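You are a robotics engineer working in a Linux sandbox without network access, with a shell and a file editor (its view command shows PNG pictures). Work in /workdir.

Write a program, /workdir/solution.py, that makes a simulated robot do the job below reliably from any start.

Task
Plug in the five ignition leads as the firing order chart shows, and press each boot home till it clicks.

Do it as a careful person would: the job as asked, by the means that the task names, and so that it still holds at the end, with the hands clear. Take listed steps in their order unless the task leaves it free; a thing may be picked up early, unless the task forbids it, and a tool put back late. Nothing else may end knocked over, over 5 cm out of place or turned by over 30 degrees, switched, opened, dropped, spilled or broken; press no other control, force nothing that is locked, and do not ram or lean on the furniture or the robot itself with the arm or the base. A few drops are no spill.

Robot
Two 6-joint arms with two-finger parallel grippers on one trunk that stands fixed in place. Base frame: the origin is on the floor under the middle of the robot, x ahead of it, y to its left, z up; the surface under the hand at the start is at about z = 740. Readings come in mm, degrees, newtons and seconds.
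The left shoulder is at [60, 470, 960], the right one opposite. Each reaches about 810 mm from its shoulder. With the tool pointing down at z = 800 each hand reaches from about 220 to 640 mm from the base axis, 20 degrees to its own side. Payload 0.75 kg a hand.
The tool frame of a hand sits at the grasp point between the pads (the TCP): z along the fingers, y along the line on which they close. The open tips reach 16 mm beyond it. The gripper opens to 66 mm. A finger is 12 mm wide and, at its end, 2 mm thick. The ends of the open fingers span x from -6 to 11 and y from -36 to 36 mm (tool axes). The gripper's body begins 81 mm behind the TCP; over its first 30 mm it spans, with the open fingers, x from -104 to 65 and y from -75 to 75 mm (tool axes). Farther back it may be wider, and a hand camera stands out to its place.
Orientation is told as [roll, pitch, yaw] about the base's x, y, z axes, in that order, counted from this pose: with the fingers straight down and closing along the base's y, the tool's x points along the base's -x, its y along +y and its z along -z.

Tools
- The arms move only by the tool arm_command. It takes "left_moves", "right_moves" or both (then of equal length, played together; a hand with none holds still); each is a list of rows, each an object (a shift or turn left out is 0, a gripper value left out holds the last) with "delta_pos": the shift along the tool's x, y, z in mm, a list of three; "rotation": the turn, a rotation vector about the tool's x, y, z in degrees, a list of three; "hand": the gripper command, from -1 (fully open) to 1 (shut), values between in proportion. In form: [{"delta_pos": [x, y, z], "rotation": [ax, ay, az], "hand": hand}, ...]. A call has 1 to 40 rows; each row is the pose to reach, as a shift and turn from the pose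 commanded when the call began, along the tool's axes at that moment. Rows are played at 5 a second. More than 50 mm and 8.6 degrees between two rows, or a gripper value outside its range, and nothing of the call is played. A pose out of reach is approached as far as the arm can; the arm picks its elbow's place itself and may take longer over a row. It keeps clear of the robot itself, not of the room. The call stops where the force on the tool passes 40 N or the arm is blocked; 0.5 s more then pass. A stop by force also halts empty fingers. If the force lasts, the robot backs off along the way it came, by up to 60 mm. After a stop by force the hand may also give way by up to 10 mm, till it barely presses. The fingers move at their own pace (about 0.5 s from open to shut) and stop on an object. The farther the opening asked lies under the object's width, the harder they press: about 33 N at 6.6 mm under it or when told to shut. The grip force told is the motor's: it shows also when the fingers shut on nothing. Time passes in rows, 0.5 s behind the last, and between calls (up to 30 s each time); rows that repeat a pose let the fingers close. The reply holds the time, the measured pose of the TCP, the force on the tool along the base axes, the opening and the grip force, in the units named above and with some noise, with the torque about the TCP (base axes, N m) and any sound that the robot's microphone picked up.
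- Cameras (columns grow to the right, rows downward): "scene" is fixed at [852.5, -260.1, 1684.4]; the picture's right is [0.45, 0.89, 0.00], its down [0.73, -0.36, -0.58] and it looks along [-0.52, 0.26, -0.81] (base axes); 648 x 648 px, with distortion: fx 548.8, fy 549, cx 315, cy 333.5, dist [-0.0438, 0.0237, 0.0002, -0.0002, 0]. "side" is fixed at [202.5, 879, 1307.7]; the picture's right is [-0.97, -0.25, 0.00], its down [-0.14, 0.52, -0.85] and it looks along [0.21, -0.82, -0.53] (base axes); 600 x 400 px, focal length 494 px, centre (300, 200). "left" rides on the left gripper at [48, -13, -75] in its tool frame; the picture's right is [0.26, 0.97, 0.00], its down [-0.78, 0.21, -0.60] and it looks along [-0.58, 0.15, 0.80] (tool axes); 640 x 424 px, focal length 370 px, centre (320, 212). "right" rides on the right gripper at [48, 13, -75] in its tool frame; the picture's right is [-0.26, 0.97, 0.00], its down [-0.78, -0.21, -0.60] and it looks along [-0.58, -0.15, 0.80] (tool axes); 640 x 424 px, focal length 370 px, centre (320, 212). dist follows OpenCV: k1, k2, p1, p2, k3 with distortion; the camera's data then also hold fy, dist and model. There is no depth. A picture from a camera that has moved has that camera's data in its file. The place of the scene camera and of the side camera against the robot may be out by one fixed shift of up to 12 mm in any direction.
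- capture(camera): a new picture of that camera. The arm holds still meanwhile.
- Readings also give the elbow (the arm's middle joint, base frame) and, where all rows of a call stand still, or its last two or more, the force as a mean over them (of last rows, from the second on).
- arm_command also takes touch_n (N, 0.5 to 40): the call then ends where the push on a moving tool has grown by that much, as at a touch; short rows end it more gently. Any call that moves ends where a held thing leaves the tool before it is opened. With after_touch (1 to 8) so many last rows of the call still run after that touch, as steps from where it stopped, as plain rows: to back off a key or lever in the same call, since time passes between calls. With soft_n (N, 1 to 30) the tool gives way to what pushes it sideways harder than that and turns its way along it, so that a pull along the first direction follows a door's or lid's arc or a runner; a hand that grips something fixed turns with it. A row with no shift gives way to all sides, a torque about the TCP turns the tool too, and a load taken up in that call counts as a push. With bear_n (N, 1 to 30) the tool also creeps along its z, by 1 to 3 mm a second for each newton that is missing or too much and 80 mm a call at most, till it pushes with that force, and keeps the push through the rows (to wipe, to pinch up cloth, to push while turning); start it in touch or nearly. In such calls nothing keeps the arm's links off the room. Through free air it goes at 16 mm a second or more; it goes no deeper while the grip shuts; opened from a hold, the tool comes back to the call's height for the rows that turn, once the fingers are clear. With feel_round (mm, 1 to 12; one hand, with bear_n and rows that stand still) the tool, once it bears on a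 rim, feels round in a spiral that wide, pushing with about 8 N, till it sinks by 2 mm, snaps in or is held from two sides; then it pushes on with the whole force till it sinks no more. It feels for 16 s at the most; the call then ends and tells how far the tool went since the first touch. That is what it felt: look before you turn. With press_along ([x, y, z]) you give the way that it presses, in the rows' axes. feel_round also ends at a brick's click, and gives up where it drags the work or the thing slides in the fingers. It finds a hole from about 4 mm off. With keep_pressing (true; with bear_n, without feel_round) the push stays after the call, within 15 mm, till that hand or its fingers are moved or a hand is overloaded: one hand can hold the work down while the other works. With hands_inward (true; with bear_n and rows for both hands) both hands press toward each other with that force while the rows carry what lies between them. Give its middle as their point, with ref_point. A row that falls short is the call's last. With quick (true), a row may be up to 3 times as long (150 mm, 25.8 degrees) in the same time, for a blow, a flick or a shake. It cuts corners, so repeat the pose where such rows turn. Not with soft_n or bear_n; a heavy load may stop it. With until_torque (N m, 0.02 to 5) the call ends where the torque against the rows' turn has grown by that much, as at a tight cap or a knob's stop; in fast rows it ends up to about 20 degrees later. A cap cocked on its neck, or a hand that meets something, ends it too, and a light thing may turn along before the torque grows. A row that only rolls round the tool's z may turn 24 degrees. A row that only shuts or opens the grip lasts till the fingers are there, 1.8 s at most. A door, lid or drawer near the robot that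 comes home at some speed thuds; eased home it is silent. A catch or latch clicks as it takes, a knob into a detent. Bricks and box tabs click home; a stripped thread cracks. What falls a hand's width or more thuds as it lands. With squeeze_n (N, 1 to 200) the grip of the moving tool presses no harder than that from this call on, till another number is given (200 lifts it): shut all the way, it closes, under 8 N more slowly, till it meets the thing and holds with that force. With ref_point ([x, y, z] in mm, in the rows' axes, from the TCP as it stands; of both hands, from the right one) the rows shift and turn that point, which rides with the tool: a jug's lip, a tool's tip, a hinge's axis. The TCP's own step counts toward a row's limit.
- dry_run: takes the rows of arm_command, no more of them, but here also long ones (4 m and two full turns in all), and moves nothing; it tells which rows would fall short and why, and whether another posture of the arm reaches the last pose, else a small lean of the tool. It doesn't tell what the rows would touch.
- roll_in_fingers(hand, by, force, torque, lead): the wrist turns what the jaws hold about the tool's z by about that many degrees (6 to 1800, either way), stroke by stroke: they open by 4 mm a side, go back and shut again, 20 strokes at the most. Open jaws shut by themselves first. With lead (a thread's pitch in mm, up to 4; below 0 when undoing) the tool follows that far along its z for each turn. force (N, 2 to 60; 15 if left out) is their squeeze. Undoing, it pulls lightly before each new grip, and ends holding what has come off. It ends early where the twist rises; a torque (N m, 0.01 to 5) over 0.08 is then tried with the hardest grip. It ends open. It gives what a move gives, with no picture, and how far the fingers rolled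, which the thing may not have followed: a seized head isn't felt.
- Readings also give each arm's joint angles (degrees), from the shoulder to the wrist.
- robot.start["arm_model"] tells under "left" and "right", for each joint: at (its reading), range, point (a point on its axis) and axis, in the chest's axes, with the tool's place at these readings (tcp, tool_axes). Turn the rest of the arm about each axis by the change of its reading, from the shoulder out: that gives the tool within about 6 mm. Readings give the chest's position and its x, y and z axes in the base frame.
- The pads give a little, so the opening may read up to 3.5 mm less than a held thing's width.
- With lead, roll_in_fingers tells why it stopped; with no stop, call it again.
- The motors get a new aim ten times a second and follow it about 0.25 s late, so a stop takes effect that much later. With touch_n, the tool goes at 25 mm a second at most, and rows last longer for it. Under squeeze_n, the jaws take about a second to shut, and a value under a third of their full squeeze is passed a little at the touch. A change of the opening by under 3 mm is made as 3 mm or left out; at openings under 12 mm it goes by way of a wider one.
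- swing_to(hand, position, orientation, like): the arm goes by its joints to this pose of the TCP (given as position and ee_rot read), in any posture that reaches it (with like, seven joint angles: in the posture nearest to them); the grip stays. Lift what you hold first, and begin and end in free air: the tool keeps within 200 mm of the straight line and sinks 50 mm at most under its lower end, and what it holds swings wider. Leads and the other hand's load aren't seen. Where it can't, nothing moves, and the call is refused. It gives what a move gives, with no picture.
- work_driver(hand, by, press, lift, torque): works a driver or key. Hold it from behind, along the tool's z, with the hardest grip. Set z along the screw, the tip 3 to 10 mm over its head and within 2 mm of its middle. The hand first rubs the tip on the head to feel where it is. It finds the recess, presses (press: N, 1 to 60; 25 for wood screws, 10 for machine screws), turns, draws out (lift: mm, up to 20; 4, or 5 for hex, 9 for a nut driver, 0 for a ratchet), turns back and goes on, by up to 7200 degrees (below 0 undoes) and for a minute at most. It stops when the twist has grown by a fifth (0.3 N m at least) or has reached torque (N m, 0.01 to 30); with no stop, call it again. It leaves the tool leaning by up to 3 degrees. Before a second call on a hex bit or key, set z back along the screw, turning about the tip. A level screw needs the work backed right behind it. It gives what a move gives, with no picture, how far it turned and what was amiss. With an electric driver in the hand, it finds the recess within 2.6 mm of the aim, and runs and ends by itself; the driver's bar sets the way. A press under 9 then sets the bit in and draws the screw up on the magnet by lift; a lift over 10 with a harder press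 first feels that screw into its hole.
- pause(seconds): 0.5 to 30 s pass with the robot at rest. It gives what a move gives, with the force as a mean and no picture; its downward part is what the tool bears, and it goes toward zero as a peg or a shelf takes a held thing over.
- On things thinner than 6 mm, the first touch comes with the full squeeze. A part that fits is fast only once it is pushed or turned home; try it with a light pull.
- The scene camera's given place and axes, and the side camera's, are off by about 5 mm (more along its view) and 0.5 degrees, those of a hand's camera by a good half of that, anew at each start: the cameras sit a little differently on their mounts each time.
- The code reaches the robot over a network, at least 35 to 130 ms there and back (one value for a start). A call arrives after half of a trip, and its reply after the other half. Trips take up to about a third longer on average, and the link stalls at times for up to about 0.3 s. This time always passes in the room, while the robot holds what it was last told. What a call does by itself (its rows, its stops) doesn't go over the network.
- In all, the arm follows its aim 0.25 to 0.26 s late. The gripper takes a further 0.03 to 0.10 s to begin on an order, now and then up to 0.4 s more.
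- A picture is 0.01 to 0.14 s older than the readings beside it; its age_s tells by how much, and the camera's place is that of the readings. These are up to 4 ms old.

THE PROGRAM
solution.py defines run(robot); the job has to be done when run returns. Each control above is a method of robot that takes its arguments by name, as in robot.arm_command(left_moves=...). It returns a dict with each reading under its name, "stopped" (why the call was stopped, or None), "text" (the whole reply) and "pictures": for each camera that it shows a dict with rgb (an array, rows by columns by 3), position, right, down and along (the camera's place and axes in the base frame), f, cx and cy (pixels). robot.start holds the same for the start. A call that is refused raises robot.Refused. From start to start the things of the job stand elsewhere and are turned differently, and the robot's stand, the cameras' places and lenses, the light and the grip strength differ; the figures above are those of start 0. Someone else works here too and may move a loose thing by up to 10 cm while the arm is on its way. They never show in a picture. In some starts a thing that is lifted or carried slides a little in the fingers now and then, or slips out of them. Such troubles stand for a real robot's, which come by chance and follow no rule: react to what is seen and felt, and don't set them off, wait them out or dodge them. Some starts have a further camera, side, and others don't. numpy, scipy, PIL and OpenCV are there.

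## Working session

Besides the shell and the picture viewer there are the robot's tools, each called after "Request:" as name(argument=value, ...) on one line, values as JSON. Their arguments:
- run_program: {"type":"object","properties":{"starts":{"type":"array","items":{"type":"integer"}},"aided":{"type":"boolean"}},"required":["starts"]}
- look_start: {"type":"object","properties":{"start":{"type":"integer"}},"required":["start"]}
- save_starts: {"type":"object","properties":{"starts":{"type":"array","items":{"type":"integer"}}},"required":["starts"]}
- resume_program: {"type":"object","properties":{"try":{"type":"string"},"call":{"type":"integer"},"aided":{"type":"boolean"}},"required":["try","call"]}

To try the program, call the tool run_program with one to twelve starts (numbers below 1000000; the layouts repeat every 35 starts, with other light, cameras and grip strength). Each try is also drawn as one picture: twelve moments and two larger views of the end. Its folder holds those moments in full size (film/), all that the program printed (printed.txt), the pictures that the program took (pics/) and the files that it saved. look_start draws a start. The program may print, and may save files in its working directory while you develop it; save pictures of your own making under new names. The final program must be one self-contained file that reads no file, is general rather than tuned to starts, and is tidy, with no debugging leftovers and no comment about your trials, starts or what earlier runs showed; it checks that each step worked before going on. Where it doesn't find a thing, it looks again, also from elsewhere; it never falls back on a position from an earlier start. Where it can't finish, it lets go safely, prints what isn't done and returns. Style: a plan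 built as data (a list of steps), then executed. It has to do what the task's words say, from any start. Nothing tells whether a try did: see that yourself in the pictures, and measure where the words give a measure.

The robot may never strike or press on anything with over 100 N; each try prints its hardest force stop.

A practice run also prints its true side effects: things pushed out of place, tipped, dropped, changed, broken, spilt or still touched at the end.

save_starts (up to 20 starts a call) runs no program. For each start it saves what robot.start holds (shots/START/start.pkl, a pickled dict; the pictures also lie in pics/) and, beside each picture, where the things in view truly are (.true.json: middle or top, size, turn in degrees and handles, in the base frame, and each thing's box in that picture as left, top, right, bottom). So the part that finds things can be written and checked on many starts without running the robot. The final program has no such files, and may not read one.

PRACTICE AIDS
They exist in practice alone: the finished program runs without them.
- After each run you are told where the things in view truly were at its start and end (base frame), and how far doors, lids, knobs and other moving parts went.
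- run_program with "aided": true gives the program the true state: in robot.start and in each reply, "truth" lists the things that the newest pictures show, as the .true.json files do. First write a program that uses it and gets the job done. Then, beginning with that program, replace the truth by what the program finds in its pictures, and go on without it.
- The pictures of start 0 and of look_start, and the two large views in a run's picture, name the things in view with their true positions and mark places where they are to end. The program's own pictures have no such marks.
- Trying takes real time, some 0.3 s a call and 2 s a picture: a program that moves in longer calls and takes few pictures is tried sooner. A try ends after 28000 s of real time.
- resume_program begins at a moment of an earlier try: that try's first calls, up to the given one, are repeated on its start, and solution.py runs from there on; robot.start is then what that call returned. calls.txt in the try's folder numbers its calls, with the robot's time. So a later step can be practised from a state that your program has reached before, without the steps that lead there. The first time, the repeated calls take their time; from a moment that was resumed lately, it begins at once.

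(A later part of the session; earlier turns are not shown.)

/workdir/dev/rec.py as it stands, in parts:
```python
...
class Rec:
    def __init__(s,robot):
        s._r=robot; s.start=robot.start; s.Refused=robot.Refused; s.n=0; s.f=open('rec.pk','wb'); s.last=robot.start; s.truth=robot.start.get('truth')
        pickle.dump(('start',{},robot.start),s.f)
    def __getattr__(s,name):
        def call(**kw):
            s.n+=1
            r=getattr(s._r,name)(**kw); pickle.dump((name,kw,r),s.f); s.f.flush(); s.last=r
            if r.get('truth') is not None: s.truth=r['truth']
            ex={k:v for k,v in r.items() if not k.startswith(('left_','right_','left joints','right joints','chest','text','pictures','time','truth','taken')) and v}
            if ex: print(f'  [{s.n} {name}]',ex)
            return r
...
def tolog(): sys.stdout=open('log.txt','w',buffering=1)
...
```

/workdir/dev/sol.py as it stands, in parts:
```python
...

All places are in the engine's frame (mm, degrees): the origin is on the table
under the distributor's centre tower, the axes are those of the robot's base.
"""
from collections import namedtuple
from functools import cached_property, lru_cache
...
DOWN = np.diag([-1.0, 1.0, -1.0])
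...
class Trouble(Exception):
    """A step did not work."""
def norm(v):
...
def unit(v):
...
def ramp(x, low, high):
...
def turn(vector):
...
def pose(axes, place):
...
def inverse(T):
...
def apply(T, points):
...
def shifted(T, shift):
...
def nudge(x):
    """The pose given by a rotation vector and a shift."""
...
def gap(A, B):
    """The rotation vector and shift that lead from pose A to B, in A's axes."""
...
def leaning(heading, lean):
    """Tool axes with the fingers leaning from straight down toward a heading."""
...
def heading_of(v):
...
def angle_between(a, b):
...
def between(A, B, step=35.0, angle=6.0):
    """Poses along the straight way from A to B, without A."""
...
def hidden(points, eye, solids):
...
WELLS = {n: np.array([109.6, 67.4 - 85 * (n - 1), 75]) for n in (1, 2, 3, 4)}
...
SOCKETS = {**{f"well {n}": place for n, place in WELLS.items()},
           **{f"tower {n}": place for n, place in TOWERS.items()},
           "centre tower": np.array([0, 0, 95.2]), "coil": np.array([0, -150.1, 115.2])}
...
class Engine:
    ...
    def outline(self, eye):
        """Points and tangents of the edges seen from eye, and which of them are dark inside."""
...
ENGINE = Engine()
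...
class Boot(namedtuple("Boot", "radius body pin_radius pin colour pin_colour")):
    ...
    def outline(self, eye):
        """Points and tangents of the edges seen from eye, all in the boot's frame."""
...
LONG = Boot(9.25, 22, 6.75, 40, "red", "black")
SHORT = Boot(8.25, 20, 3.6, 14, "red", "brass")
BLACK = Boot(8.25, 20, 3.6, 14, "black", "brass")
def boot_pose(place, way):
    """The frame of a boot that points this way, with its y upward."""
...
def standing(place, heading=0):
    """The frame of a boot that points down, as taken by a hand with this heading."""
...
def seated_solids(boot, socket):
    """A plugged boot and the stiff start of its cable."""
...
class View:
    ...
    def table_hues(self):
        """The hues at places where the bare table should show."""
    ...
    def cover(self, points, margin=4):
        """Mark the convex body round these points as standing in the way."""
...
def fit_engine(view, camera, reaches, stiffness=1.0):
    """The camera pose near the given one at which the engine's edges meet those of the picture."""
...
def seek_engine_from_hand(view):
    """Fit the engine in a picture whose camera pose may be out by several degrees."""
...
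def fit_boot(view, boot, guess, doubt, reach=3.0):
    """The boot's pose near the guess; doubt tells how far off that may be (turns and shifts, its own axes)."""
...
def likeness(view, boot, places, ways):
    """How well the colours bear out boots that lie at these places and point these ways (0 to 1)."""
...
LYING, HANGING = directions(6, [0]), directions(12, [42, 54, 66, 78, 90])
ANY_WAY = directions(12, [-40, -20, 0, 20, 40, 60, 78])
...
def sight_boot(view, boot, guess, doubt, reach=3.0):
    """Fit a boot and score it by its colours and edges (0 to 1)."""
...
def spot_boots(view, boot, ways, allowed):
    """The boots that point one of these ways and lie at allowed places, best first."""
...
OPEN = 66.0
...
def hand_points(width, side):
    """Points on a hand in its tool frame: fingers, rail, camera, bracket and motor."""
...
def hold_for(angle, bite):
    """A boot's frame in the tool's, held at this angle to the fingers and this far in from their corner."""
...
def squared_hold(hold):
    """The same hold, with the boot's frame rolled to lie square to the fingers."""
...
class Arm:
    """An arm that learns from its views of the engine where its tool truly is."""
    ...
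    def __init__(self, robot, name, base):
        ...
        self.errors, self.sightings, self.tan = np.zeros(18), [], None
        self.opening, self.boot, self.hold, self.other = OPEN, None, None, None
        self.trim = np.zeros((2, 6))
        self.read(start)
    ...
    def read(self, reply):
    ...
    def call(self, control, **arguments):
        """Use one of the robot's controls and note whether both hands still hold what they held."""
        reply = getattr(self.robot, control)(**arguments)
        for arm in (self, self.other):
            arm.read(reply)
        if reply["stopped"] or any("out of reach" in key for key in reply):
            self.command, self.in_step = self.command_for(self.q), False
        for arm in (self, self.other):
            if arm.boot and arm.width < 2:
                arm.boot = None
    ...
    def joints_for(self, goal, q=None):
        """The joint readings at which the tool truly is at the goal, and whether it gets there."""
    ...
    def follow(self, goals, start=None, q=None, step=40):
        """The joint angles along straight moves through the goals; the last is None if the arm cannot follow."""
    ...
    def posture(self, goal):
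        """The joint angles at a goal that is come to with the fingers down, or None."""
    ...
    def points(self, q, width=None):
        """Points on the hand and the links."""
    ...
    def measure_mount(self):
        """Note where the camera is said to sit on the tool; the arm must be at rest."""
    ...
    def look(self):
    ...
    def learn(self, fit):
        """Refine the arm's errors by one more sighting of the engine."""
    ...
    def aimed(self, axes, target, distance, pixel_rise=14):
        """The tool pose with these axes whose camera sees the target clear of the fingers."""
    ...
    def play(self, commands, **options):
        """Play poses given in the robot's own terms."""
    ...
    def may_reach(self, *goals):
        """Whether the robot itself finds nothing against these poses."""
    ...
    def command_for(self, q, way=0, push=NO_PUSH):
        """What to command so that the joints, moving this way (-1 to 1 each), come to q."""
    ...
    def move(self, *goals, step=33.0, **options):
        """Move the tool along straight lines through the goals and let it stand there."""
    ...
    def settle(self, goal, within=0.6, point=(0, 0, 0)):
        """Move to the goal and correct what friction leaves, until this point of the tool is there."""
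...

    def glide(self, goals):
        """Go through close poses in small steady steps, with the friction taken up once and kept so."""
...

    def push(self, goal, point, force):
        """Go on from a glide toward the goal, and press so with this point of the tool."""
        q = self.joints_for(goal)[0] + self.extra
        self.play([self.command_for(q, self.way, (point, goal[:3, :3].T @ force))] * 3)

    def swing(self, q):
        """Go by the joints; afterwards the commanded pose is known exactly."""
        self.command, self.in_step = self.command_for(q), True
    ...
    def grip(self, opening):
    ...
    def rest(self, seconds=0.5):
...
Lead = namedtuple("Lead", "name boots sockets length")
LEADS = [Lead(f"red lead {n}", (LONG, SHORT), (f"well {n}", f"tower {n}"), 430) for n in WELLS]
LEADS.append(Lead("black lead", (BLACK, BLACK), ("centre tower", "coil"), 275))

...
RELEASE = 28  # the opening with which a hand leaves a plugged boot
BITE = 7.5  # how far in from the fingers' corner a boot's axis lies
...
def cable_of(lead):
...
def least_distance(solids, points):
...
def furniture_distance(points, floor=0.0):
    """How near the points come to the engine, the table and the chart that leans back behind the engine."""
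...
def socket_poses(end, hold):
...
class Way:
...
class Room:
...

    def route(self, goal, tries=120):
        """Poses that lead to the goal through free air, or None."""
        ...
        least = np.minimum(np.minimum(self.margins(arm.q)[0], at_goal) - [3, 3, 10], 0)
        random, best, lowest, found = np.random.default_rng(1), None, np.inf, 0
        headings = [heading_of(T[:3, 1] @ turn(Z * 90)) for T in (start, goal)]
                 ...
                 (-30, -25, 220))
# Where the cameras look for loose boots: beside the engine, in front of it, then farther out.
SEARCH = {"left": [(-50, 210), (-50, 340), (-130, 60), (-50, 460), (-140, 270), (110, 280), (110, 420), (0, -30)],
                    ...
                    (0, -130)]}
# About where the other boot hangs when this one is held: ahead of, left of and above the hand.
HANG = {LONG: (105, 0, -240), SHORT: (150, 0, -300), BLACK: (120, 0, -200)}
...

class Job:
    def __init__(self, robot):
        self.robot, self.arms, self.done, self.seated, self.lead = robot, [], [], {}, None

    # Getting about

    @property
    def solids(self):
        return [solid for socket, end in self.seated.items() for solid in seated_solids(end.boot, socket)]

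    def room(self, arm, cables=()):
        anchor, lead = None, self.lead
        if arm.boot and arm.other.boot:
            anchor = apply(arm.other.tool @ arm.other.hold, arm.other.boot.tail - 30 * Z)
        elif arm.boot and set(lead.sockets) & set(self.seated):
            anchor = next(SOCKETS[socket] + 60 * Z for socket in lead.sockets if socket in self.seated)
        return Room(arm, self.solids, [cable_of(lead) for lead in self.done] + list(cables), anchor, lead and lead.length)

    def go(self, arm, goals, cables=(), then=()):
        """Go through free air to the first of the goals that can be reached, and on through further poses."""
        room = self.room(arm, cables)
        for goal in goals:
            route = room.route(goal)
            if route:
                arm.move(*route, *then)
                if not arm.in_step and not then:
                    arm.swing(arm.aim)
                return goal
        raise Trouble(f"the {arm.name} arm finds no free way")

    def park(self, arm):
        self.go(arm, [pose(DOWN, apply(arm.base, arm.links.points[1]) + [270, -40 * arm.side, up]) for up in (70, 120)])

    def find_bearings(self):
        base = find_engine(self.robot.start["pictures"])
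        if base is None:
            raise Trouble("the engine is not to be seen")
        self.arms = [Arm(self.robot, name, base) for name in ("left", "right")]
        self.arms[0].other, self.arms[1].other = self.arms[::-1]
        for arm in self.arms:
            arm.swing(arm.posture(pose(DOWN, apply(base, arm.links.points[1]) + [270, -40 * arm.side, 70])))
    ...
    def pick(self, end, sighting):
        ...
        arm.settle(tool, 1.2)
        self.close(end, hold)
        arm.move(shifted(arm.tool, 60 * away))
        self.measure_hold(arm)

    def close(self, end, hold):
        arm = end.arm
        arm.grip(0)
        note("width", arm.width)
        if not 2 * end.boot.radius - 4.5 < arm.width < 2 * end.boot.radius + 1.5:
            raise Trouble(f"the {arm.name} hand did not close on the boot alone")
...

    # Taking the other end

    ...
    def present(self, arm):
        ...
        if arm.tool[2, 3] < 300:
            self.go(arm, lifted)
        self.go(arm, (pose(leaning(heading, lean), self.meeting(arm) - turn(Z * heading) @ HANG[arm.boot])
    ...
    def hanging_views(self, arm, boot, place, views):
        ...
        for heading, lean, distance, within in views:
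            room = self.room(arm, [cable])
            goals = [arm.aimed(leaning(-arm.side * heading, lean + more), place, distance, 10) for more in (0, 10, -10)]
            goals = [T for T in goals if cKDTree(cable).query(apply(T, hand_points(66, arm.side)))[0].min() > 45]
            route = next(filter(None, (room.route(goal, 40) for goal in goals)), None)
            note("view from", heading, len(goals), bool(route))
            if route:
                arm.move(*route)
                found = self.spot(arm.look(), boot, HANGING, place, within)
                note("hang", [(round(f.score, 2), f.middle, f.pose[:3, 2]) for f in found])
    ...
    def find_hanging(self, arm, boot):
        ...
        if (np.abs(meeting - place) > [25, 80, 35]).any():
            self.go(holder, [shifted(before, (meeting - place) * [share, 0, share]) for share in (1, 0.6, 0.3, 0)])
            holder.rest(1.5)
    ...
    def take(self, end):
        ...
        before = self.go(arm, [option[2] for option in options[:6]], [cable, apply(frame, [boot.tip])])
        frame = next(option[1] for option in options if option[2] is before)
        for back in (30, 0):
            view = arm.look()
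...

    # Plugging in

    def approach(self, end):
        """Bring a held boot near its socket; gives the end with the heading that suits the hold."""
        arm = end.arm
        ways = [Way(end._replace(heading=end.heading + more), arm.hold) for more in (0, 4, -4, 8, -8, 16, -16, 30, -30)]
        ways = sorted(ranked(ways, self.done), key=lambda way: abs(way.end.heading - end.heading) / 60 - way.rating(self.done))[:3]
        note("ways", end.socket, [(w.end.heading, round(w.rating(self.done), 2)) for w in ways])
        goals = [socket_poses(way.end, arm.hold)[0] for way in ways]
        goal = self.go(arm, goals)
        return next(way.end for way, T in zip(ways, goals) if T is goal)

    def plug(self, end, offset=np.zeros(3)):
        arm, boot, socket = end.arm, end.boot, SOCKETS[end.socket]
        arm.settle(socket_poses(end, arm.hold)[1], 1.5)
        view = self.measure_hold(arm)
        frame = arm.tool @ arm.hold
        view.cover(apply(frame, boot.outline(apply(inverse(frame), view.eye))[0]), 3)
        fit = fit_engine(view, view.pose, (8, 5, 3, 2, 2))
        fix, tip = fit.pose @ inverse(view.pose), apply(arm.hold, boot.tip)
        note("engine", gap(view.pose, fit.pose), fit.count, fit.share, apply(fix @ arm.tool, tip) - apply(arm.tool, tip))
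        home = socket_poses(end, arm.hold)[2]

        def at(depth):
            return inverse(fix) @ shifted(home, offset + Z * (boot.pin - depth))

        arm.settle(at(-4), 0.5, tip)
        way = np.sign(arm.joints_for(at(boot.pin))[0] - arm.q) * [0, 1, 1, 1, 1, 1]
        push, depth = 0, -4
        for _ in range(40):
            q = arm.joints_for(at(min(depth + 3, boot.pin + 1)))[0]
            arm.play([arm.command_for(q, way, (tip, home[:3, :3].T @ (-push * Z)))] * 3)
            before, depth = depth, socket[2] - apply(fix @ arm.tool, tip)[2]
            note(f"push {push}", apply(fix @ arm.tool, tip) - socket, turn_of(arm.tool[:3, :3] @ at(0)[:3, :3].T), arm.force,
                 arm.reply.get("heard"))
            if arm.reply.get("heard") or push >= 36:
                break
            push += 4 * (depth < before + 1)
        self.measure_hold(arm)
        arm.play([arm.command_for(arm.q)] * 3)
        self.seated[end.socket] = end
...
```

```bash
cd /workdir; python3 - <<'EOF'
p='src/d_arm.py'; s=open(p).read()
a=s.index("    def glide("); b=s.index("    def swing(")
s=s[:a]+'''    def push(self, goal, point, force):
        """Command a pose close by, and this force at a point of the tool."""
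        q = self.joints_for(goal)[0]
        way = np.clip((self.joints_for(shifted(goal, 10 * unit(force)))[0] - q) / 0.3, -1, 1)
        self.play([self.command_for(q, way, (point, goal[:3, :3].T @ force))] * 3)

'''+s[b:]
s=s.replace("self.opening, self.boot, self.hold, self.other = OPEN, None, None, None","self.opening, self.boot, self.hold, self.other = OPEN, None, None, None\n        self.way_out, self.heard = None, \"\"")
s=s.replace('''        reply = getattr(self.robot, control)(**arguments)
''','''        try:
            reply = getattr(self.robot, control)(**arguments)
        except self.robot.Refused as refusal:
            self.command, self.in_step = self.command_for(self.q), False
            raise Trouble(f"the {self.name} arm refused: {refusal}") from None
        self.heard += str(reply.get("heard") or "")
''')
open(p,'w').write(s)

p='src/e_room.py'; s=open(p).read()
s=s.replace('''LEADS = [Lead(f"red lead {n}", (LONG, SHORT), (f"well {n}", f"tower {n}"), 430) for n in WELLS]
LEADS.append(Lead("black lead", (BLACK, BLACK), ("centre tower", "coil"), 275))''','''# A short boot goes in first, since it is the easier one to draw out again.
LEADS = [Lead(f"red lead {n}", (SHORT, LONG), (f"tower {n}", f"well {n}"), 430) for n in WELLS]
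LEADS.append(Lead("black lead", (BLACK, BLACK), ("coil", "centre tower"), 275))''')
s=s.replace("def route(self, goal, tries=120):","def route(self, goal, random, tries=120):")
s=s.replace("random, best, lowest, found = np.random.default_rng(1), None, np.inf, 0","best, lowest, found = None, np.inf, 0")
open(p,'w').write(s)

p='src/f_job.py'; s=open(p).read()
head=s[:s.index("class Job:")]
body='''class Job:
    def __init__(self, robot):
        self.robot, self.random = robot, np.random.default_rng(0)
        self.arms, self.order, self.lead, self.seated, self.ends = [], [], None, {}, {}
        self.empty, self.failed = Counter(), []

    @property
    def done(self):
        return [lead for lead in LEADS if all(socket in self.seated for socket in lead.sockets)]

    # Getting about

    @property
    def solids(self):
        return [solid for socket, end in self.seated.items() for solid in seated_solids(end.boot, socket)]

    def room(self, arm, cables=()):
        anchor, lead = None, self.lead
        if arm.boot and arm.other.boot:
            anchor = apply(arm.other.tool @ arm.other.hold, arm.other.boot.tail - 30 * Z)
        elif arm.boot and set(lead.sockets) & set(self.seated):
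            anchor = next(SOCKETS[socket] + 60 * Z for socket in lead.sockets if socket in self.seated)
        return Room(arm, self.solids, [cable_of(lead) for lead in self.done] + list(cables), anchor, lead and lead.length)

    def try_to_go(self, arm, goals, cables=(), tries=120):
        """Go through free air to the first of the goals that can be reached; gives that goal, or None."""
        room = self.room(arm, cables)
        for goal in goals:
            route = room.route(goal, self.random, tries)
            if route:
                arm.move(*route)
                arm.way_out = None
                if not arm.in_step:
                    arm.swing(arm.aim)
                return goal
        return None

    def go(self, arm, goals, cables=()):
        goal = self.try_to_go(arm, goals, cables)
        if goal is None:
            raise Trouble(f"the {arm.name} arm finds no free way")
        return goal

    @staticmethod
    def parking(arm):
        return pose(DOWN, apply(arm.base, arm.links.points[1]) + [270, -40 * arm.side, 70])

    def park(self, arm):
        if norm(arm.tool[:3, 3] - self.parking(arm)[:3, 3]) > 80:
            self.go(arm, [shifted(self.parking(arm), Z * up) for up in (0, 50)])

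    def clear_hands(self):
        """Open each hand that holds no boot, draw it back the way it came and park it."""
        for arm in self.arms:
            if not arm.boot:
                if arm.opening < RELEASE:
                    arm.grip(RELEASE)
                if arm.way_out is not None:
                    way_out, arm.way_out = arm.way_out, None
                    arm.move(way_out)
                self.park(arm)

    # Getting ready

    def find_bearings(self):
        pictures = self.robot.start["pictures"]
        base = find_engine(pictures)
        if base is None:
            base = find_engine(self.robot.capture(camera="scene")["pictures"])
        if base is None:
            raise Trouble("the engine is not to be seen")
        self.arms = [Arm(self.robot, name, base) for name in ("left", "right")]
        self.arms[0].other, self.arms[1].other = self.arms[::-1]
        for arm in self.arms:
            arm.swing(arm.posture(self.parking(arm)))

    def calibrate(self, side):
        """Look at the engine from several sides to learn an arm's errors."""
        arm, target, hues = self.arms[side], np.array([30, (10, -95)[side], 65]), []
        for heading, lean, distance in BEARING_VIEWS:
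            goals = (arm.aimed(leaning(arm.side * heading, lean + more), target, distance) for more in range(0, 45, 5))
            if self.try_to_go(arm, (goal for goal in goals if goal[2, 3] > 150), tries=12) is not None:
                arm.rest()
                if not arm.sightings:
                    arm.measure_mount()
                view = arm.look()
                fit = fit_engine(view, view.pose, (6, 4, 3, 2)) if len(arm.sightings) > 3 else seek_engine_from_hand(view)
                note("cal", arm.name, heading, lean, gap(view.pose, fit.pose), round(fit.count), round(fit.share, 2))
                if fit.share > 0.33 and fit.count > 70:
                    arm.learn(fit)
                    view.pose = fit.pose
                    hues.append(view.table_hues())
        self.park(arm)
        if len(arm.sightings) < 4:
            raise Trouble(f"the {arm.name} hand's camera does not find the engine")
        arm.tan = np.median(np.concatenate(hues), axis=0)

    def choose_order(self):
        self.order = [(lead, ends) for lead, ends in arrange(self.arms, LEADS, []) if ends]
        note("order", [[(e.arm.name, e.socket, e.heading, e.angle) for e in ends] for _, ends in self.order])

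    # Picking a lead up

    def spot(self, view, boot, ways, near=None, within=np.inf):
        """Loose boots in a picture."""
        def allowed(points):
            close = norm(points - near) < within if near is not None else True
            return close & (points[:, 2] > -15) & ~hidden(points + 2 * Z, view.eye, ENGINE.solids + self.solids)

        return spot_boots(view, boot, ways, allowed)

    def refind(self, view, boot, frame, within):
        """The frame of a boot that was seen lying about here before."""
        place, found = apply(frame, -10 * Z), [sight_boot(view, boot, frame, [6, 10, 1, 8, 8, 8], 5)]
        if found[0].score < 0.7:
            found += self.spot(view, boot, ANY_WAY, place, within)
        best = max(found, key=lambda s: s.score - norm(s.middle - place) / within / 3)
        note("refind", gap(frame, best.pose), [round(float(s.score), 2) for s in found])
        if best.score < 0.3:
            raise Trouble("the boot is no longer where it was")
        return boot_pose(best.pose[:3, 3], best.pose[:3, 2])

    def survey(self, arm, target):
        """Look down on a part of the table; gives None if the arm cannot."""
        out = heading_of(np.subtract(target, apply(arm.base, arm.links.points[1])[:2]))
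        goals = (arm.aimed(leaning(out * share, lean), [*target, 5], distance, 10)
                 for distance in (380, 450) for lean in (-10, 0, 10, 25) for share in (0.3, 1))
        self.park(arm.other)
        arm.opening = OPEN
        return None if self.try_to_go(arm, goals, tries=30) is None else arm.look()

    def grasps(self, end, frame, opening):
        """The hold and tool pose of each way to take a boot that lies on something, likeliest first."""
        arm, floor = end.arm, min(0, apply(frame, -10 * Z)[2] - end.boot.radius)
        room = self.room(arm)
        choices = product((0, 3, 7, 12, 20, 30, 40), (0, 8, -8, 16, -16, 30, -30, 50, -50, 75, -75))
        for more, roll in sorted(choices, key=lambda c: c[0] + 0.5 * abs(c[1])):
            for bite in (BITE, 6.5, 5, 3.5):
                hold = hold_for(end.angle + more, bite)
                tool = frame @ nudge([0, 0, roll, 0, 0, 0]) @ inverse(hold)
                hand = apply(tool, hand_points(2 * round(opening / 2), arm.side))
                far = hand[norm(hand - tool[:3, 3]) > 45]
                if furniture_distance(hand, floor) > 0.8 and min(furniture_distance(far, floor),
                                                                 least_distance(self.solids, hand)) > 6:
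                    away = tool[:3, :3] @ hold[:3, 1]
                    above = shifted(tool, 75 * away)
                    q = arm.posture(above)
                    if q is not None and [*arm.follow([tool], above, q)][-1] is not None \\
                            and room.margins(q)[0].min() > -15 and arm.may_reach(above, tool):
                        yield hold, tool, away
                    break

    def merit(self, end, view, sighting):
        """How good a boot is to pick up (0 to 1)."""
        grasp = next(self.grasps(end, sighting.pose, 28), None)
        if grasp is None:
            return 0
        awkward = angle_between(grasp[0][:3, 2], Z) - end.angle + 0.5 * angle_between(grasp[2], Z)
        failures = sum(norm(sighting.middle - place) < 20 for place in self.failed)
        return (ramp(sighting.score, 0, 0.55) * (0.3 + 0.7 * ramp(free_flanks(view, end.boot, sighting.pose), 11, 18))
                * (1 - 0.5 * ramp(awkward, 0, 30)) * 0.4 ** failures)

    def fetch(self, lead, ends):
        """Look over the table until a boot of this kind of lead lies handy, and pick it up."""
        self.lead, colour, best = lead, lead.boots[0].colour, (0, None, None)
        places = [(end, place) for places in zip(*(SEARCH[colour][end.arm.name] for end in ends[::-1]))
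                  for end, place in zip(ends[::-1], places)]
        for k, (end, place) in enumerate(sorted(places, key=lambda choice: self.empty[colour, choice[1]])):
            view = self.survey(end.arm, place)
            found = [] if view is None else self.spot(view, end.boot, LYING)
            rated = [(self.merit(end, view, sighting), end, sighting) for sighting in found]
            note("survey", end.arm.name, place, [(round(m, 2), round(s.score, 2), s.middle) for m, _, s in rated])
            self.empty[colour, place] += not rated
            best = max([best] + rated, key=lambda choice: choice[0])
            if best[0] > 0.9 - 0.12 * k and best[0] > 0.15:
                break
        if best[1] is None:
            raise Trouble(f"no {colour} boot lies within reach")
        self.failed.append(best[2].middle)
        self.pick(best[1], best[2].pose)
        self.failed.pop()

    def pick(self, end, frame):
        """Pick a lead up by this boot."""
        arm, boot, opening = end.arm, end.boot, 34
        self.park(arm.other)
        for height, within in ((75, 60), (28, 20), (0, 0)):
            grasp = next(self.grasps(end, frame, opening), None)
            if grasp is None and opening > 2 * boot.radius + 6:
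                opening = 2 * boot.radius + 6
                grasp = next(self.grasps(end, frame, opening), None)
            if grasp is None:
                raise Trouble("there is no room to take the boot")
            hold, tool, away = grasp
            arm.opening = 34 if height == 75 else opening
            if height == 75 or norm(gap(arm.tool, tool)[:3]) > 20:
                self.go(arm, [shifted(tool, 75 * away)])
            arm.way_out = shifted(tool, 75 * away)
            if height < 75:
                arm.settle(shifted(tool, height * away), 1.5)
            if height:
                view = arm.look()
                frame = self.refind(view, boot, frame, within)
            if height == 75:
                opening = np.clip(2 * free_flanks(view, boot, frame) - 7, 2 * boot.radius + 6, opening)
        note("grasp", angle_between(hold[:3, 2], Z), angle_between(away, Z), opening)
        self.close(end, hold)
        arm.move(arm.way_out)

    def close(self, end, hold):
        arm = end.arm
        arm.grip(0)
        note("width", arm.width)
        if not 2 * end.boot.radius - 4.5 < arm.width < 2 * end.boot.radius + 1.5:
            raise Trouble(f"the {arm.name} hand did not close on the boot alone")
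        arm.boot, arm.hold, self.ends[arm] = end.boot, hold, end

    def measure_hold(self, arm):
        """See how the boot sits in the fingers; gives the picture, or None if the boot is not made out."""
        view, boot, frame = arm.look(), arm.boot, arm.tool @ arm.hold
        guesses = np.array([frame @ nudge([pivot, 0, 0, 0, bite, slide]) for pivot in range(-40, 41, 8)
                            for bite in range(-9, 10, 3) for slide in range(-18, 19, 3)])
        scores = likeness(view, boot, guesses[:, :3, 3], guesses[:, :3, 2])
        fits = [fit_boot(view, boot, guess, [5, 2, 1, 1, 2.5, 4]) for guess in [frame, *guesses[np.argsort(-scores)[:5]]]]
        best = fit_boot(view, boot, max(fits, key=lambda fit: fit.count).pose, [5, 2, 1, 1, 2.5, 4], 1)
        note("hold", arm.name, gap(frame, best.pose), round(best.share, 2), [round(f.count) for f in fits], arm.width)
        if best.share < 0.4 or arm.width < 2 * boot.radius - 5.5:
            return None
        arm.hold = squared_hold(inverse(arm.tool) @ best.pose)
        return view

    def let_go(self, arm):
        """Lay the held boot down in front of the engine, if the cable allows, and open the hand."""
        place = self.meeting(arm) * [1, 1, 0]
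        self.try_to_go(arm, (pose(leaning(-arm.side * 50, 15), place + [0, arm.side * out, up])
                             for up in (70, 120, 180) for out in (60, 0, -60)), tries=30)
        arm.grip(OPEN - 16)
        arm.way_out = arm.tool @ nudge([0, 0, 0, 0, 0, -50])
        self.clear_hands()

'''
a=s.index("    # Taking the other end"); b=s.index("    # Plugging in")
take=s[a:b]
take=take.replace('''            room = self.room(arm, [cable])
''','')
take=take.replace('''            route = next(filter(None, (room.route(goal, 40) for goal in goals)), None)
            note("view from", heading, len(goals), bool(route))
            if route:
                arm.move(*route)
''','''            if self.try_to_go(arm, goals, [cable], 40) is not None:
''')
take=take.replace('''        frame = next(option[1] for option in options if option[2] is before)
''','''        frame, arm.way_out = next(option[1] for option in options if option[2] is before), before
''')
take=take.replace('''        self.close(end, hold)
        self.measure_hold(arm)
''','''        self.close(end, hold)
        arm.way_out = None

    def join(self, ends):
        """Get the lead's other end into the free hand."""
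        held, free = sorted(ends, key=lambda end: not end.arm.boot)
        self.present(held.arm)
        self.take(free)
''')
take=take.replace("self.go(holder, [shifted(before,","self.try_to_go(holder, [shifted(before,")
take=take.replace("            self.go(arm, lifted)","            self.try_to_go(arm, lifted)")
plug='''    # Plugging in

    def ways_in(self, end):
        """The best ways to plug in a boot as the hand now holds it; lets go if there is none."""
        arm, ways = end.arm, []
        if self.measure_hold(arm):
            ways = ranked((Way(end._replace(heading=end.heading + more), arm.hold)
                           for more in (0, 4, -4, 8, -8, 16, -16, 30, -30)), self.done)
        note("ways", end.socket, [(w.end.heading, round(w.rating(self.done), 2)) for w in ways[:3]],
             angle_between(arm.hold[:3, 2], Z), apply(inverse(arm.hold), [0, 0, 16]))
        if not ways:
            self.let_go(arm)
            raise Trouble(f"the boot sat badly in the {arm.name} hand")
        return sorted(ways, key=lambda way: abs(way.end.heading - end.heading) / 60 - way.rating(self.done))[:3]

    def approach(self, ends):
        """Bring the held boots near their sockets, by turns where the cable between them is short."""
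        waiting = {end.arm: self.ways_in(end) for end in sorted(ends, key=lambda end: -end.arm.tool[2, 3])}
        for attempt in range(5):
            for arm, ways in list(waiting.items()):
                goals = [socket_poses(way.end, arm.hold)[0] for way in ways]
                goal = self.try_to_go(arm, goals, tries=60)
                if goal is not None:
                    self.ends[arm] = next(way.end for way, T in zip(waiting.pop(arm), goals) if T is goal)
                elif attempt:
                    halfway = between(arm.tool, goals[0], 1, 1)
                    halfway = halfway[len(halfway) // 2]
                    note("halfway", arm.name)
                    self.try_to_go(arm, (shifted(halfway, Z * up) for up in (30, 80, 130)), tries=30)
            if not waiting:
                return
        raise Trouble("the boots cannot be brought to their sockets")

    def sight_socket(self, end):
        """From just over the socket: the tool's pose with the boot home, and the shift in the engine's place."""
        arm, boot, before = end.arm, end.boot, end.arm.hold
        arm.settle(socket_poses(end, arm.hold)[1], 2)
        view = self.measure_hold(arm)
        if view is None or (np.abs(gap(before, arm.hold)) > [4, 4, 90, 4, 4, 4]).any():
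            raise Trouble(f"the boot has slid in the {arm.name} hand")
        frame = arm.tool @ arm.hold
        view.cover(apply(frame, boot.outline(apply(inverse(frame), view.eye))[0]), 3)
        fit = fit_engine(view, view.pose, (8, 5, 3, 2, 2), 5)
        shift = apply(view.pose @ inverse(fit.pose), SOCKETS[end.socket]) - SOCKETS[end.socket]
        note("engine", gap(view.pose, fit.pose), round(fit.count), round(fit.share, 2), shift)
        return shift if fit.share > 0.25 and fit.count > 25 and norm(shift) < 6 else np.zeros(3)

    def press(self, end, mouth):
        """Push the boot in at this place till it clicks. If it meets the rim instead, gives where."""
        arm, boot, tip = end.arm, end.boot, apply(end.arm.hold, end.boot.tip)
        over = standing(mouth + Z * boot.pin, end.heading) @ inverse(arm.hold)
        arm.settle(shifted(over, 4 * Z), 0.7, tip)
        force, depth, arm.heard = 1, -4, ""
        while "snap" not in arm.heard:
            if force > 42 or force > 9 and depth < 0.6 or force > 17 and depth < 2.5:
                break
            arm.push(shifted(over, -Z * min(depth + 4, boot.pin + 1)), tip, -force * Z)
            before, depth = depth, (mouth - apply(arm.tool, tip))[2]
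            note(f"   push {force}", apply(arm.tool, tip) - mouth, arm.force)
            force += 4 * (depth < before + 1.5)
        return apply(arm.tool, tip)

    def plug(self, arm):
        """Plug in the boot that this hand holds; after a miss, try the likeliest place that is left."""
        end, misses = self.ends[arm], []
        ahead, socket = turn(Z * end.heading), SOCKETS[end.socket]
        offsets = np.mgrid[-6:6.1:0.5, -4:4.1:0.5, 0:1].reshape(3, -1).T
        offsets = offsets[np.argsort(norm(offsets * [1, 1.4, 0]))] @ ahead.T
        arm.heard = ""
        try:
            for _ in range(8):
                mouth = socket + self.sight_socket(end) - 1.0 * ahead[:, 0]
                offset = next((c for c in offsets if all(norm((c - miss)[:2]) > 2.2 for miss in misses)), offsets[0])
                stop = self.press(end, mouth + offset) - mouth
                note("pressed", end.socket, offset, stop, ahead.T @ stop, arm.heard)
                if "snap" in arm.heard:
                    break
                arm.move(shifted(arm.tool, Z * (8 - stop[2])))
                if stop[2] < -2.5:
                    raise Trouble(f"the boot does not click in {end.socket}")
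                misses.append(stop)
            else:
                raise Trouble(f"the boot does not find {end.socket}")
        finally:
            self.withdraw(end)

    def withdraw(self, end):
        """Leave a boot that has clicked home; lift one that has not."""
        arm = end.arm
        if "snap" in arm.heard:
            self.seated[end.socket] = end
            arm.boot, arm.way_out = None, shifted(arm.tool, 45 * turn(Z * end.heading) @ -X + 25 * Z)
            arm.play([arm.command_for(arm.q)] * 2)
            self.clear_hands()
        else:
            height = apply(arm.tool @ arm.hold, end.boot.tip)[2] - SOCKETS[end.socket][2]
            arm.move(shifted(arm.tool, Z * max(0, 25 - height)))

    def unplug(self, end):
        """Draw a boot out again, so that its lead can be held up anew."""
        arm, hold = end.arm, hold_for(end.angle, BITE)
        _, _, home, outside = socket_poses(end, hold)
        arm.opening = RELEASE
        arm.way_out = self.go(arm, [outside])
        arm.settle(home, 1.5)
        self.close(end, hold)
        arm.heard, start = "", arm.tool
        try:
            for force in range(4, 38, 3):
                arm.push(shifted(start, 2 * Z), apply(hold, end.boot.tip), force * Z)
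                if "pop" in arm.heard or arm.tool[2, 3] > start[2, 3] + 10:
                    break
        finally:
            if "pop" in arm.heard:
                del self.seated[end.socket]
            else:
                arm.boot = None
        if not arm.boot:
            raise Trouble(f"the boot does not come out of {end.socket}")
        arm.move(shifted(start, Z * (end.boot.pin + 45)))

    # The plan

    def steps_for(self, lead, ends):
        """The steps that are left for one lead, as things stand."""
        loose = [end for end in ends if end.socket not in self.seated]
        held = [end for end in loose if end.arm.boot and lead is self.lead]
        steps = []
        if len(loose) == 1 and not held:
            steps.append((self.unplug, next(self.seated[end.socket] for end in ends if end not in loose)))
            loose = ends
        elif not held:
            steps.append((self.fetch, lead, ends))
        if len(held) < len(loose):
            steps.append((self.join, ends))
        steps += [(self.approach, loose)] + [(self.plug, end.arm) for end in loose]
        return [Step(lead.name, step[0], step[1:]) for step in steps]

    def plan(self, given_up):
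        """All the steps that are left."""
        steps = [Step("the hands", self.clear_hands, ())]
        steps += [Step("the hands", self.let_go, (arm,)) for arm in self.arms if arm.boot and self.lead.name in given_up]
        for lead, ends in self.order:
            if lead not in self.done and lead.name not in given_up:
                steps += self.steps_for(lead, ends)
        return steps


Step = namedtuple("Step", "topic action arguments")
PATIENCE = 8  # how often one topic may go wrong


def execute(steps):
    """Run steps in turn; gives the topic of one that went wrong, or None."""
    for step in steps:
        note("==", step.topic, step.action.__name__)
        try:
            step.action(*step.arguments)
        except Trouble as trouble:
            print(f"{step.topic}: {trouble}")
            return step.topic
    return None


def run(robot):
    job = Job(robot)
    preparation = [Step("the engine", job.find_bearings, ()), Step("the left arm", job.calibrate, (0,)),
                   Step("the right arm", job.calibrate, (1,)), Step("the order", job.choose_order, ())]
    if all(any(execute([step]) is None for _ in range(3)) for step in preparation):
        setbacks = Counter()
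        while setbacks["the hands"] < PATIENCE:
            topic = execute(job.plan([topic for topic in setbacks if setbacks[topic] >= PATIENCE]))
            if topic is None:
                break
            setbacks[topic] += 1
    missing = [socket for socket in SOCKETS if socket not in job.seated]
    print("Not plugged in: " + ", ".join(missing) if missing else "All five leads are plugged in.")


'''
a=head.index("# Where the cameras look"); b=head.index("# About where the other boot")
head=head[:a]+'''# Where the cameras look for loose boots: beside the engine, in front of it and farther out.
BESIDE = {"left": [(-50, 210), (-50, 340), (-50, 460)], "right": [(-50, -330), (-50, -460), (-50, -580)]}
IN_FRONT = {"left": [(-130, 100), (-140, 270), (-130, -30)], "right": [(-130, -200), (-140, -390), (-130, -70)]}
FARTHER = {"left": [(110, 280), (110, 420)], "right": [(110, -400), (110, -540)]}
SEARCH = {colour: {name: first[name] + second[name] + FARTHER[name] for name in FARTHER}
          for colour, first, second in (("red", BESIDE, IN_FRONT), ("black", IN_FRONT, BESIDE))}
'''+head[b:]
open(p,'w').write(head+body+take+plug)
p='src/a_geom.py'; s=open(p).read()
s=s.replace("from collections import namedtuple","from collections import Counter, namedtuple")
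open(p,'w').write(s)
EOF
cat > dev/dv.py <<'EOF'
"""Development helpers: logs, saved views and saved states."""
import sol, rec, pickle, copy, time, traceback, io, sys, os, re
from sol import *
LOG={'n':0,'base':0}
def fmt(x):
    return re.sub(r'np\.float(?:64|32)\(([^)]*)\)',r'\1',re.sub(r'array\((\[[^)]*\])\)',r'\1',re.sub(r'(\d\.\d\d)\d+',r'\1',re.sub(r' +',' ',str(x)))))
def instrument(robot,base=0):
    out=sys.stdout; rec.tolog(); r=rec.Rec(robot); r.n=base; f=open('V.pk','wb'); look=Arm.look; LOG['r']=r; LOG['out']=out
    def look2(a):
        v=look(a); pickle.dump((LOG['n'],a.name,v.rgb,v.pose,a.tool,a.width,a.hold if a.boot else None,a.boot and tuple(a.boot),a.tan,v.focal,v.centre),f); f.flush()
        print(f'v{LOG["n"]}@{r.n}',end=' '); LOG['n']+=1; return v
    Arm.look=look2
    def note(*w):
        if w[0]=='==':
            w+=(f'call {r.n} t={r.last["time"]:.0f} cpu={time.process_time():.0f}',)
            if LOG.get('job') and LOG['job'].arms: save(f's{r.n}',LOG['job'],quiet=True)
        print(*[fmt(x) for x in w])
    sol.note=note
    init=Job.__init__
    def init2(s,robot): init(s,robot); LOG['job']=s
    Job.__init__=init2
    return r
class P(pickle.Pickler):
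    def persistent_id(s,o): return 'robot' if isinstance(o,rec.Rec) else None
def save(name,*things,quiet=False):
    os.makedirs('st',exist_ok=True)
    with open('st/'+name+'.st','wb') as f: P(f).dump(things)
    if not quiet: print('saved',name,'call',LOG['r'].n)
def load(path,robot=None):
    class U(pickle.Unpickler):
        def persistent_load(s,i): return robot
    out=U(open(path,'rb')).load(); LOG['job']=out[0]; return out
def views(d):
    out=[]
    with open(d+'/V.pk','rb') as f:
        while True:
            try: out.append(pickle.load(f))
            except Exception: return out
def truth(r,tag=''):
    t=r.capture(camera='scene').get('truth') or []
    print(tag,[(x['name'].split()[0][0]+x['name'].split()[1][0],x['centre'],x.get('tilt')) for x in t if 'boot' in x['name']])
def full(robot):
    robot=instrument(robot)
    try: sol.run(robot)
    except Exception: traceback.print_exc(file=sys.stdout); save('crash',LOG['job'])
def resume(robot,run,call):
    """Go on from a saved step."""
    robot=instrument(robot,call); job,=load(f'/workdir/runs/{run}/st/s{call}.st',robot)
    prep=sol.Job; sol.Job=lambda robot: job; ex=sol.execute
    sol.execute=lambda steps: None if steps[0].topic in('the engine','the left arm','the right arm') or (steps[0].topic=='the order' and job.order) else (setattr(sol,'Job',prep),ex(steps))[1]
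    try: sol.run(robot)
    except Exception: traceback.print_exc(file=sys.stdout); sol.Job=prep; save('crash',job)
EOF
python3 - <<'EOF'
s=open('/workdir/dev/rec.py').read()
s=s.replace("s.n+=1\n            r=getattr(s._r,name)(**kw); pickle.dump((name,kw,r),s.f)","s.n+=1\n            r=getattr(s._r,name)(**kw); pickle.dump((name,kw,{k:v for k,v in r.items() if k not in('pictures','text')}),s.f)")
s=s.replace("if ex: print(f'  [{s.n} {name}]',ex)","ex={k:v for k,v in ex.items() if not k.startswith(('stopped in','stops so','all rows','dry'))}\n            if ex and name!='dry_run': print(f'  [{s.n} {name}]',str(ex)[:230])")
s=s.replace("pickle.dump(('start',{},robot.start),s.f)","pickle.dump(('start',{},{k:v for k,v in robot.start.items() if k!='pictures'}),s.f)")
open('/workdir/dev/rec.py','w').write(s)
EOF
sh dev/build.sh; cat > solution.py <<'EOF'
import sys; sys.path.insert(0,'/workdir/dev')
from dv import *
def run(robot): full(robot)
EOF
cd dev; python3 -c "import dv"; df -h /workdir | tail -1
```

```text
/dev/vda        252G  2.8G   79G   4% /
```

Request:
run_program(starts=[0,1])

```text
start 0: the program ran to its end; ended at 784 s after 556 calls; force stops 0; side effects: none; picture: runs/030_start0/film.png
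truly, at the start (base frame, mm): red ignition lead middle [517.0, 479.0, 744.0]; red short boot middle [402.0, 426.0, 748.0], turned 126.0 degrees; red long boot middle [423.0, 377.0, 749.0], turned 126.0 degrees; red ignition lead middle [437.0, 321.0, 744.0]; red short boot middle [319.0, 277.0, 748.0], turned 122.0 degrees; red long boot middle [337.0, 226.0, 749.0], turned 122.0 degrees; red ignition lead middle [495.0, -293.0, 744.0]; red short boot middle [395.0, -216.0, 748.0], turned 65.0 degrees; red long boot middle [362.0, -258.0, 749.0], turned 65.0 degrees; red ignition lead middle [371.0, -294.0, 746.0]; red short boot middle [243.0, -269.0, 748.0], turned 113.0 degrees; red long boot middle [253.0, -321.0, 749.0], turned 113.0 degrees; black ignition lead middle [228.0, 72.0, 744.0]; black short boot middle [225.0, 229.0, 748.0], turned 1.0 degrees; black short boot middle [231.0, -85.0, 748.0], turned -179.0 degrees
truly, at the end (base frame, mm): red ignition lead middle [446.0, 48.0, 944.0]; red short boot middle [372.0, 34.0, 843.0], turned -153.0 degrees; red long boot middle [508.0, 42.0, 811.0], turned -75.0 degrees; red ignition lead middle [437.0, 120.0, 941.0]; red short boot middle [372.0, 86.0, 843.0], turned -146.0 degrees; red long boot middle [508.0, 128.0, 811.0], turned -37.0 degrees; red ignition lead middle [471.0, -48.0, 950.0]; red short boot middle [424.0, 34.0, 843.0], turned 86.0 degrees; red long boot middle [508.0, -128.0, 811.0], turned 82.0 degrees; red ignition lead middle [502.0, 16.0, 941.0]; red short boot middle [424.0, 86.0, 843.0], turned 86.0 degrees; red long boot middle [508.0, -43.0, 811.0], turned 90.0 degrees; black ignition lead middle [402.0, -12.0, 931.0]; black short boot middle [398.0, 60.0, 843.0], turned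 -7.0 degrees; black short boot middle [398.0, -90.0, 863.0], turned 20.0 degrees

start 1: the program ran to its end; ended at 735 s after 465 calls; force stops 0; side effects: none; picture: runs/030_start1/film.png
truly, at the start (base frame, mm): red ignition lead middle [538.0, 335.0, 744.0]; red short boot middle [432.0, 405.0, 748.0], turned 68.0 degrees; red long boot middle [402.0, 362.0, 749.0], turned 68.0 degrees; red ignition lead middle [540.0, 184.0, 744.0]; red short boot middle [423.0, 228.0, 748.0], turned 79.0 degrees; red long boot middle [401.0, 180.0, 749.0], turned 78.0 degrees; red ignition lead middle [476.0, -374.0, 744.0]; red short boot middle [373.0, -300.0, 748.0], turned 66.0 degrees; red long boot middle [341.0, -343.0, 749.0], turned 65.0 degrees; red ignition lead middle [439.0, -453.0, 744.0]; red short boot middle [324.0, -401.0, 748.0], turned 77.0 degrees; red long boot middle [301.0, -449.0, 749.0], turned 77.0 degrees; black ignition lead middle [295.0, -60.0, 744.0]; black short boot middle [271.0, 96.0, 748.0], turned 9.0 degrees; black short boot middle [319.0, -215.0, 748.0], turned -172.0 degrees; firing order chart middle [731.0, -121.0, 873.0], turned -92.0 degrees
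truly, at the end (base frame, mm): red ignition lead middle [491.0, 64.0, 943.0]; red short boot middle [422.0, 36.0, 843.0], turned -145.0 degrees; red long boot middle [558.0, 78.0, 811.0], turned -38.0 degrees; red ignition lead middle [504.0, 31.0, 910.0]; red short boot middle [422.0, -16.0, 843.0], turned -149.0 degrees; red long boot middle [558.0, -7.0, 811.0], turned -47.0 degrees; red ignition lead middle [525.0, -97.0, 951.0]; red short boot middle [474.0, -16.0, 843.0], turned 62.0 degrees; red long boot middle [558.0, -177.0, 811.0], turned 75.0 degrees; red ignition lead middle [531.0, -34.0, 953.0]; red short boot middle [474.0, 35.0, 843.0], turned 31.0 degrees; red long boot middle [558.0, -93.0, 811.0], turned 83.0 degrees; black ignition lead middle [446.0, -59.0, 931.0]; black short boot middle [448.0, 10.0, 843.0], turned -15.0 degrees; black short boot middle [448.0, -140.0, 863.0], turned 45.0 degrees
```

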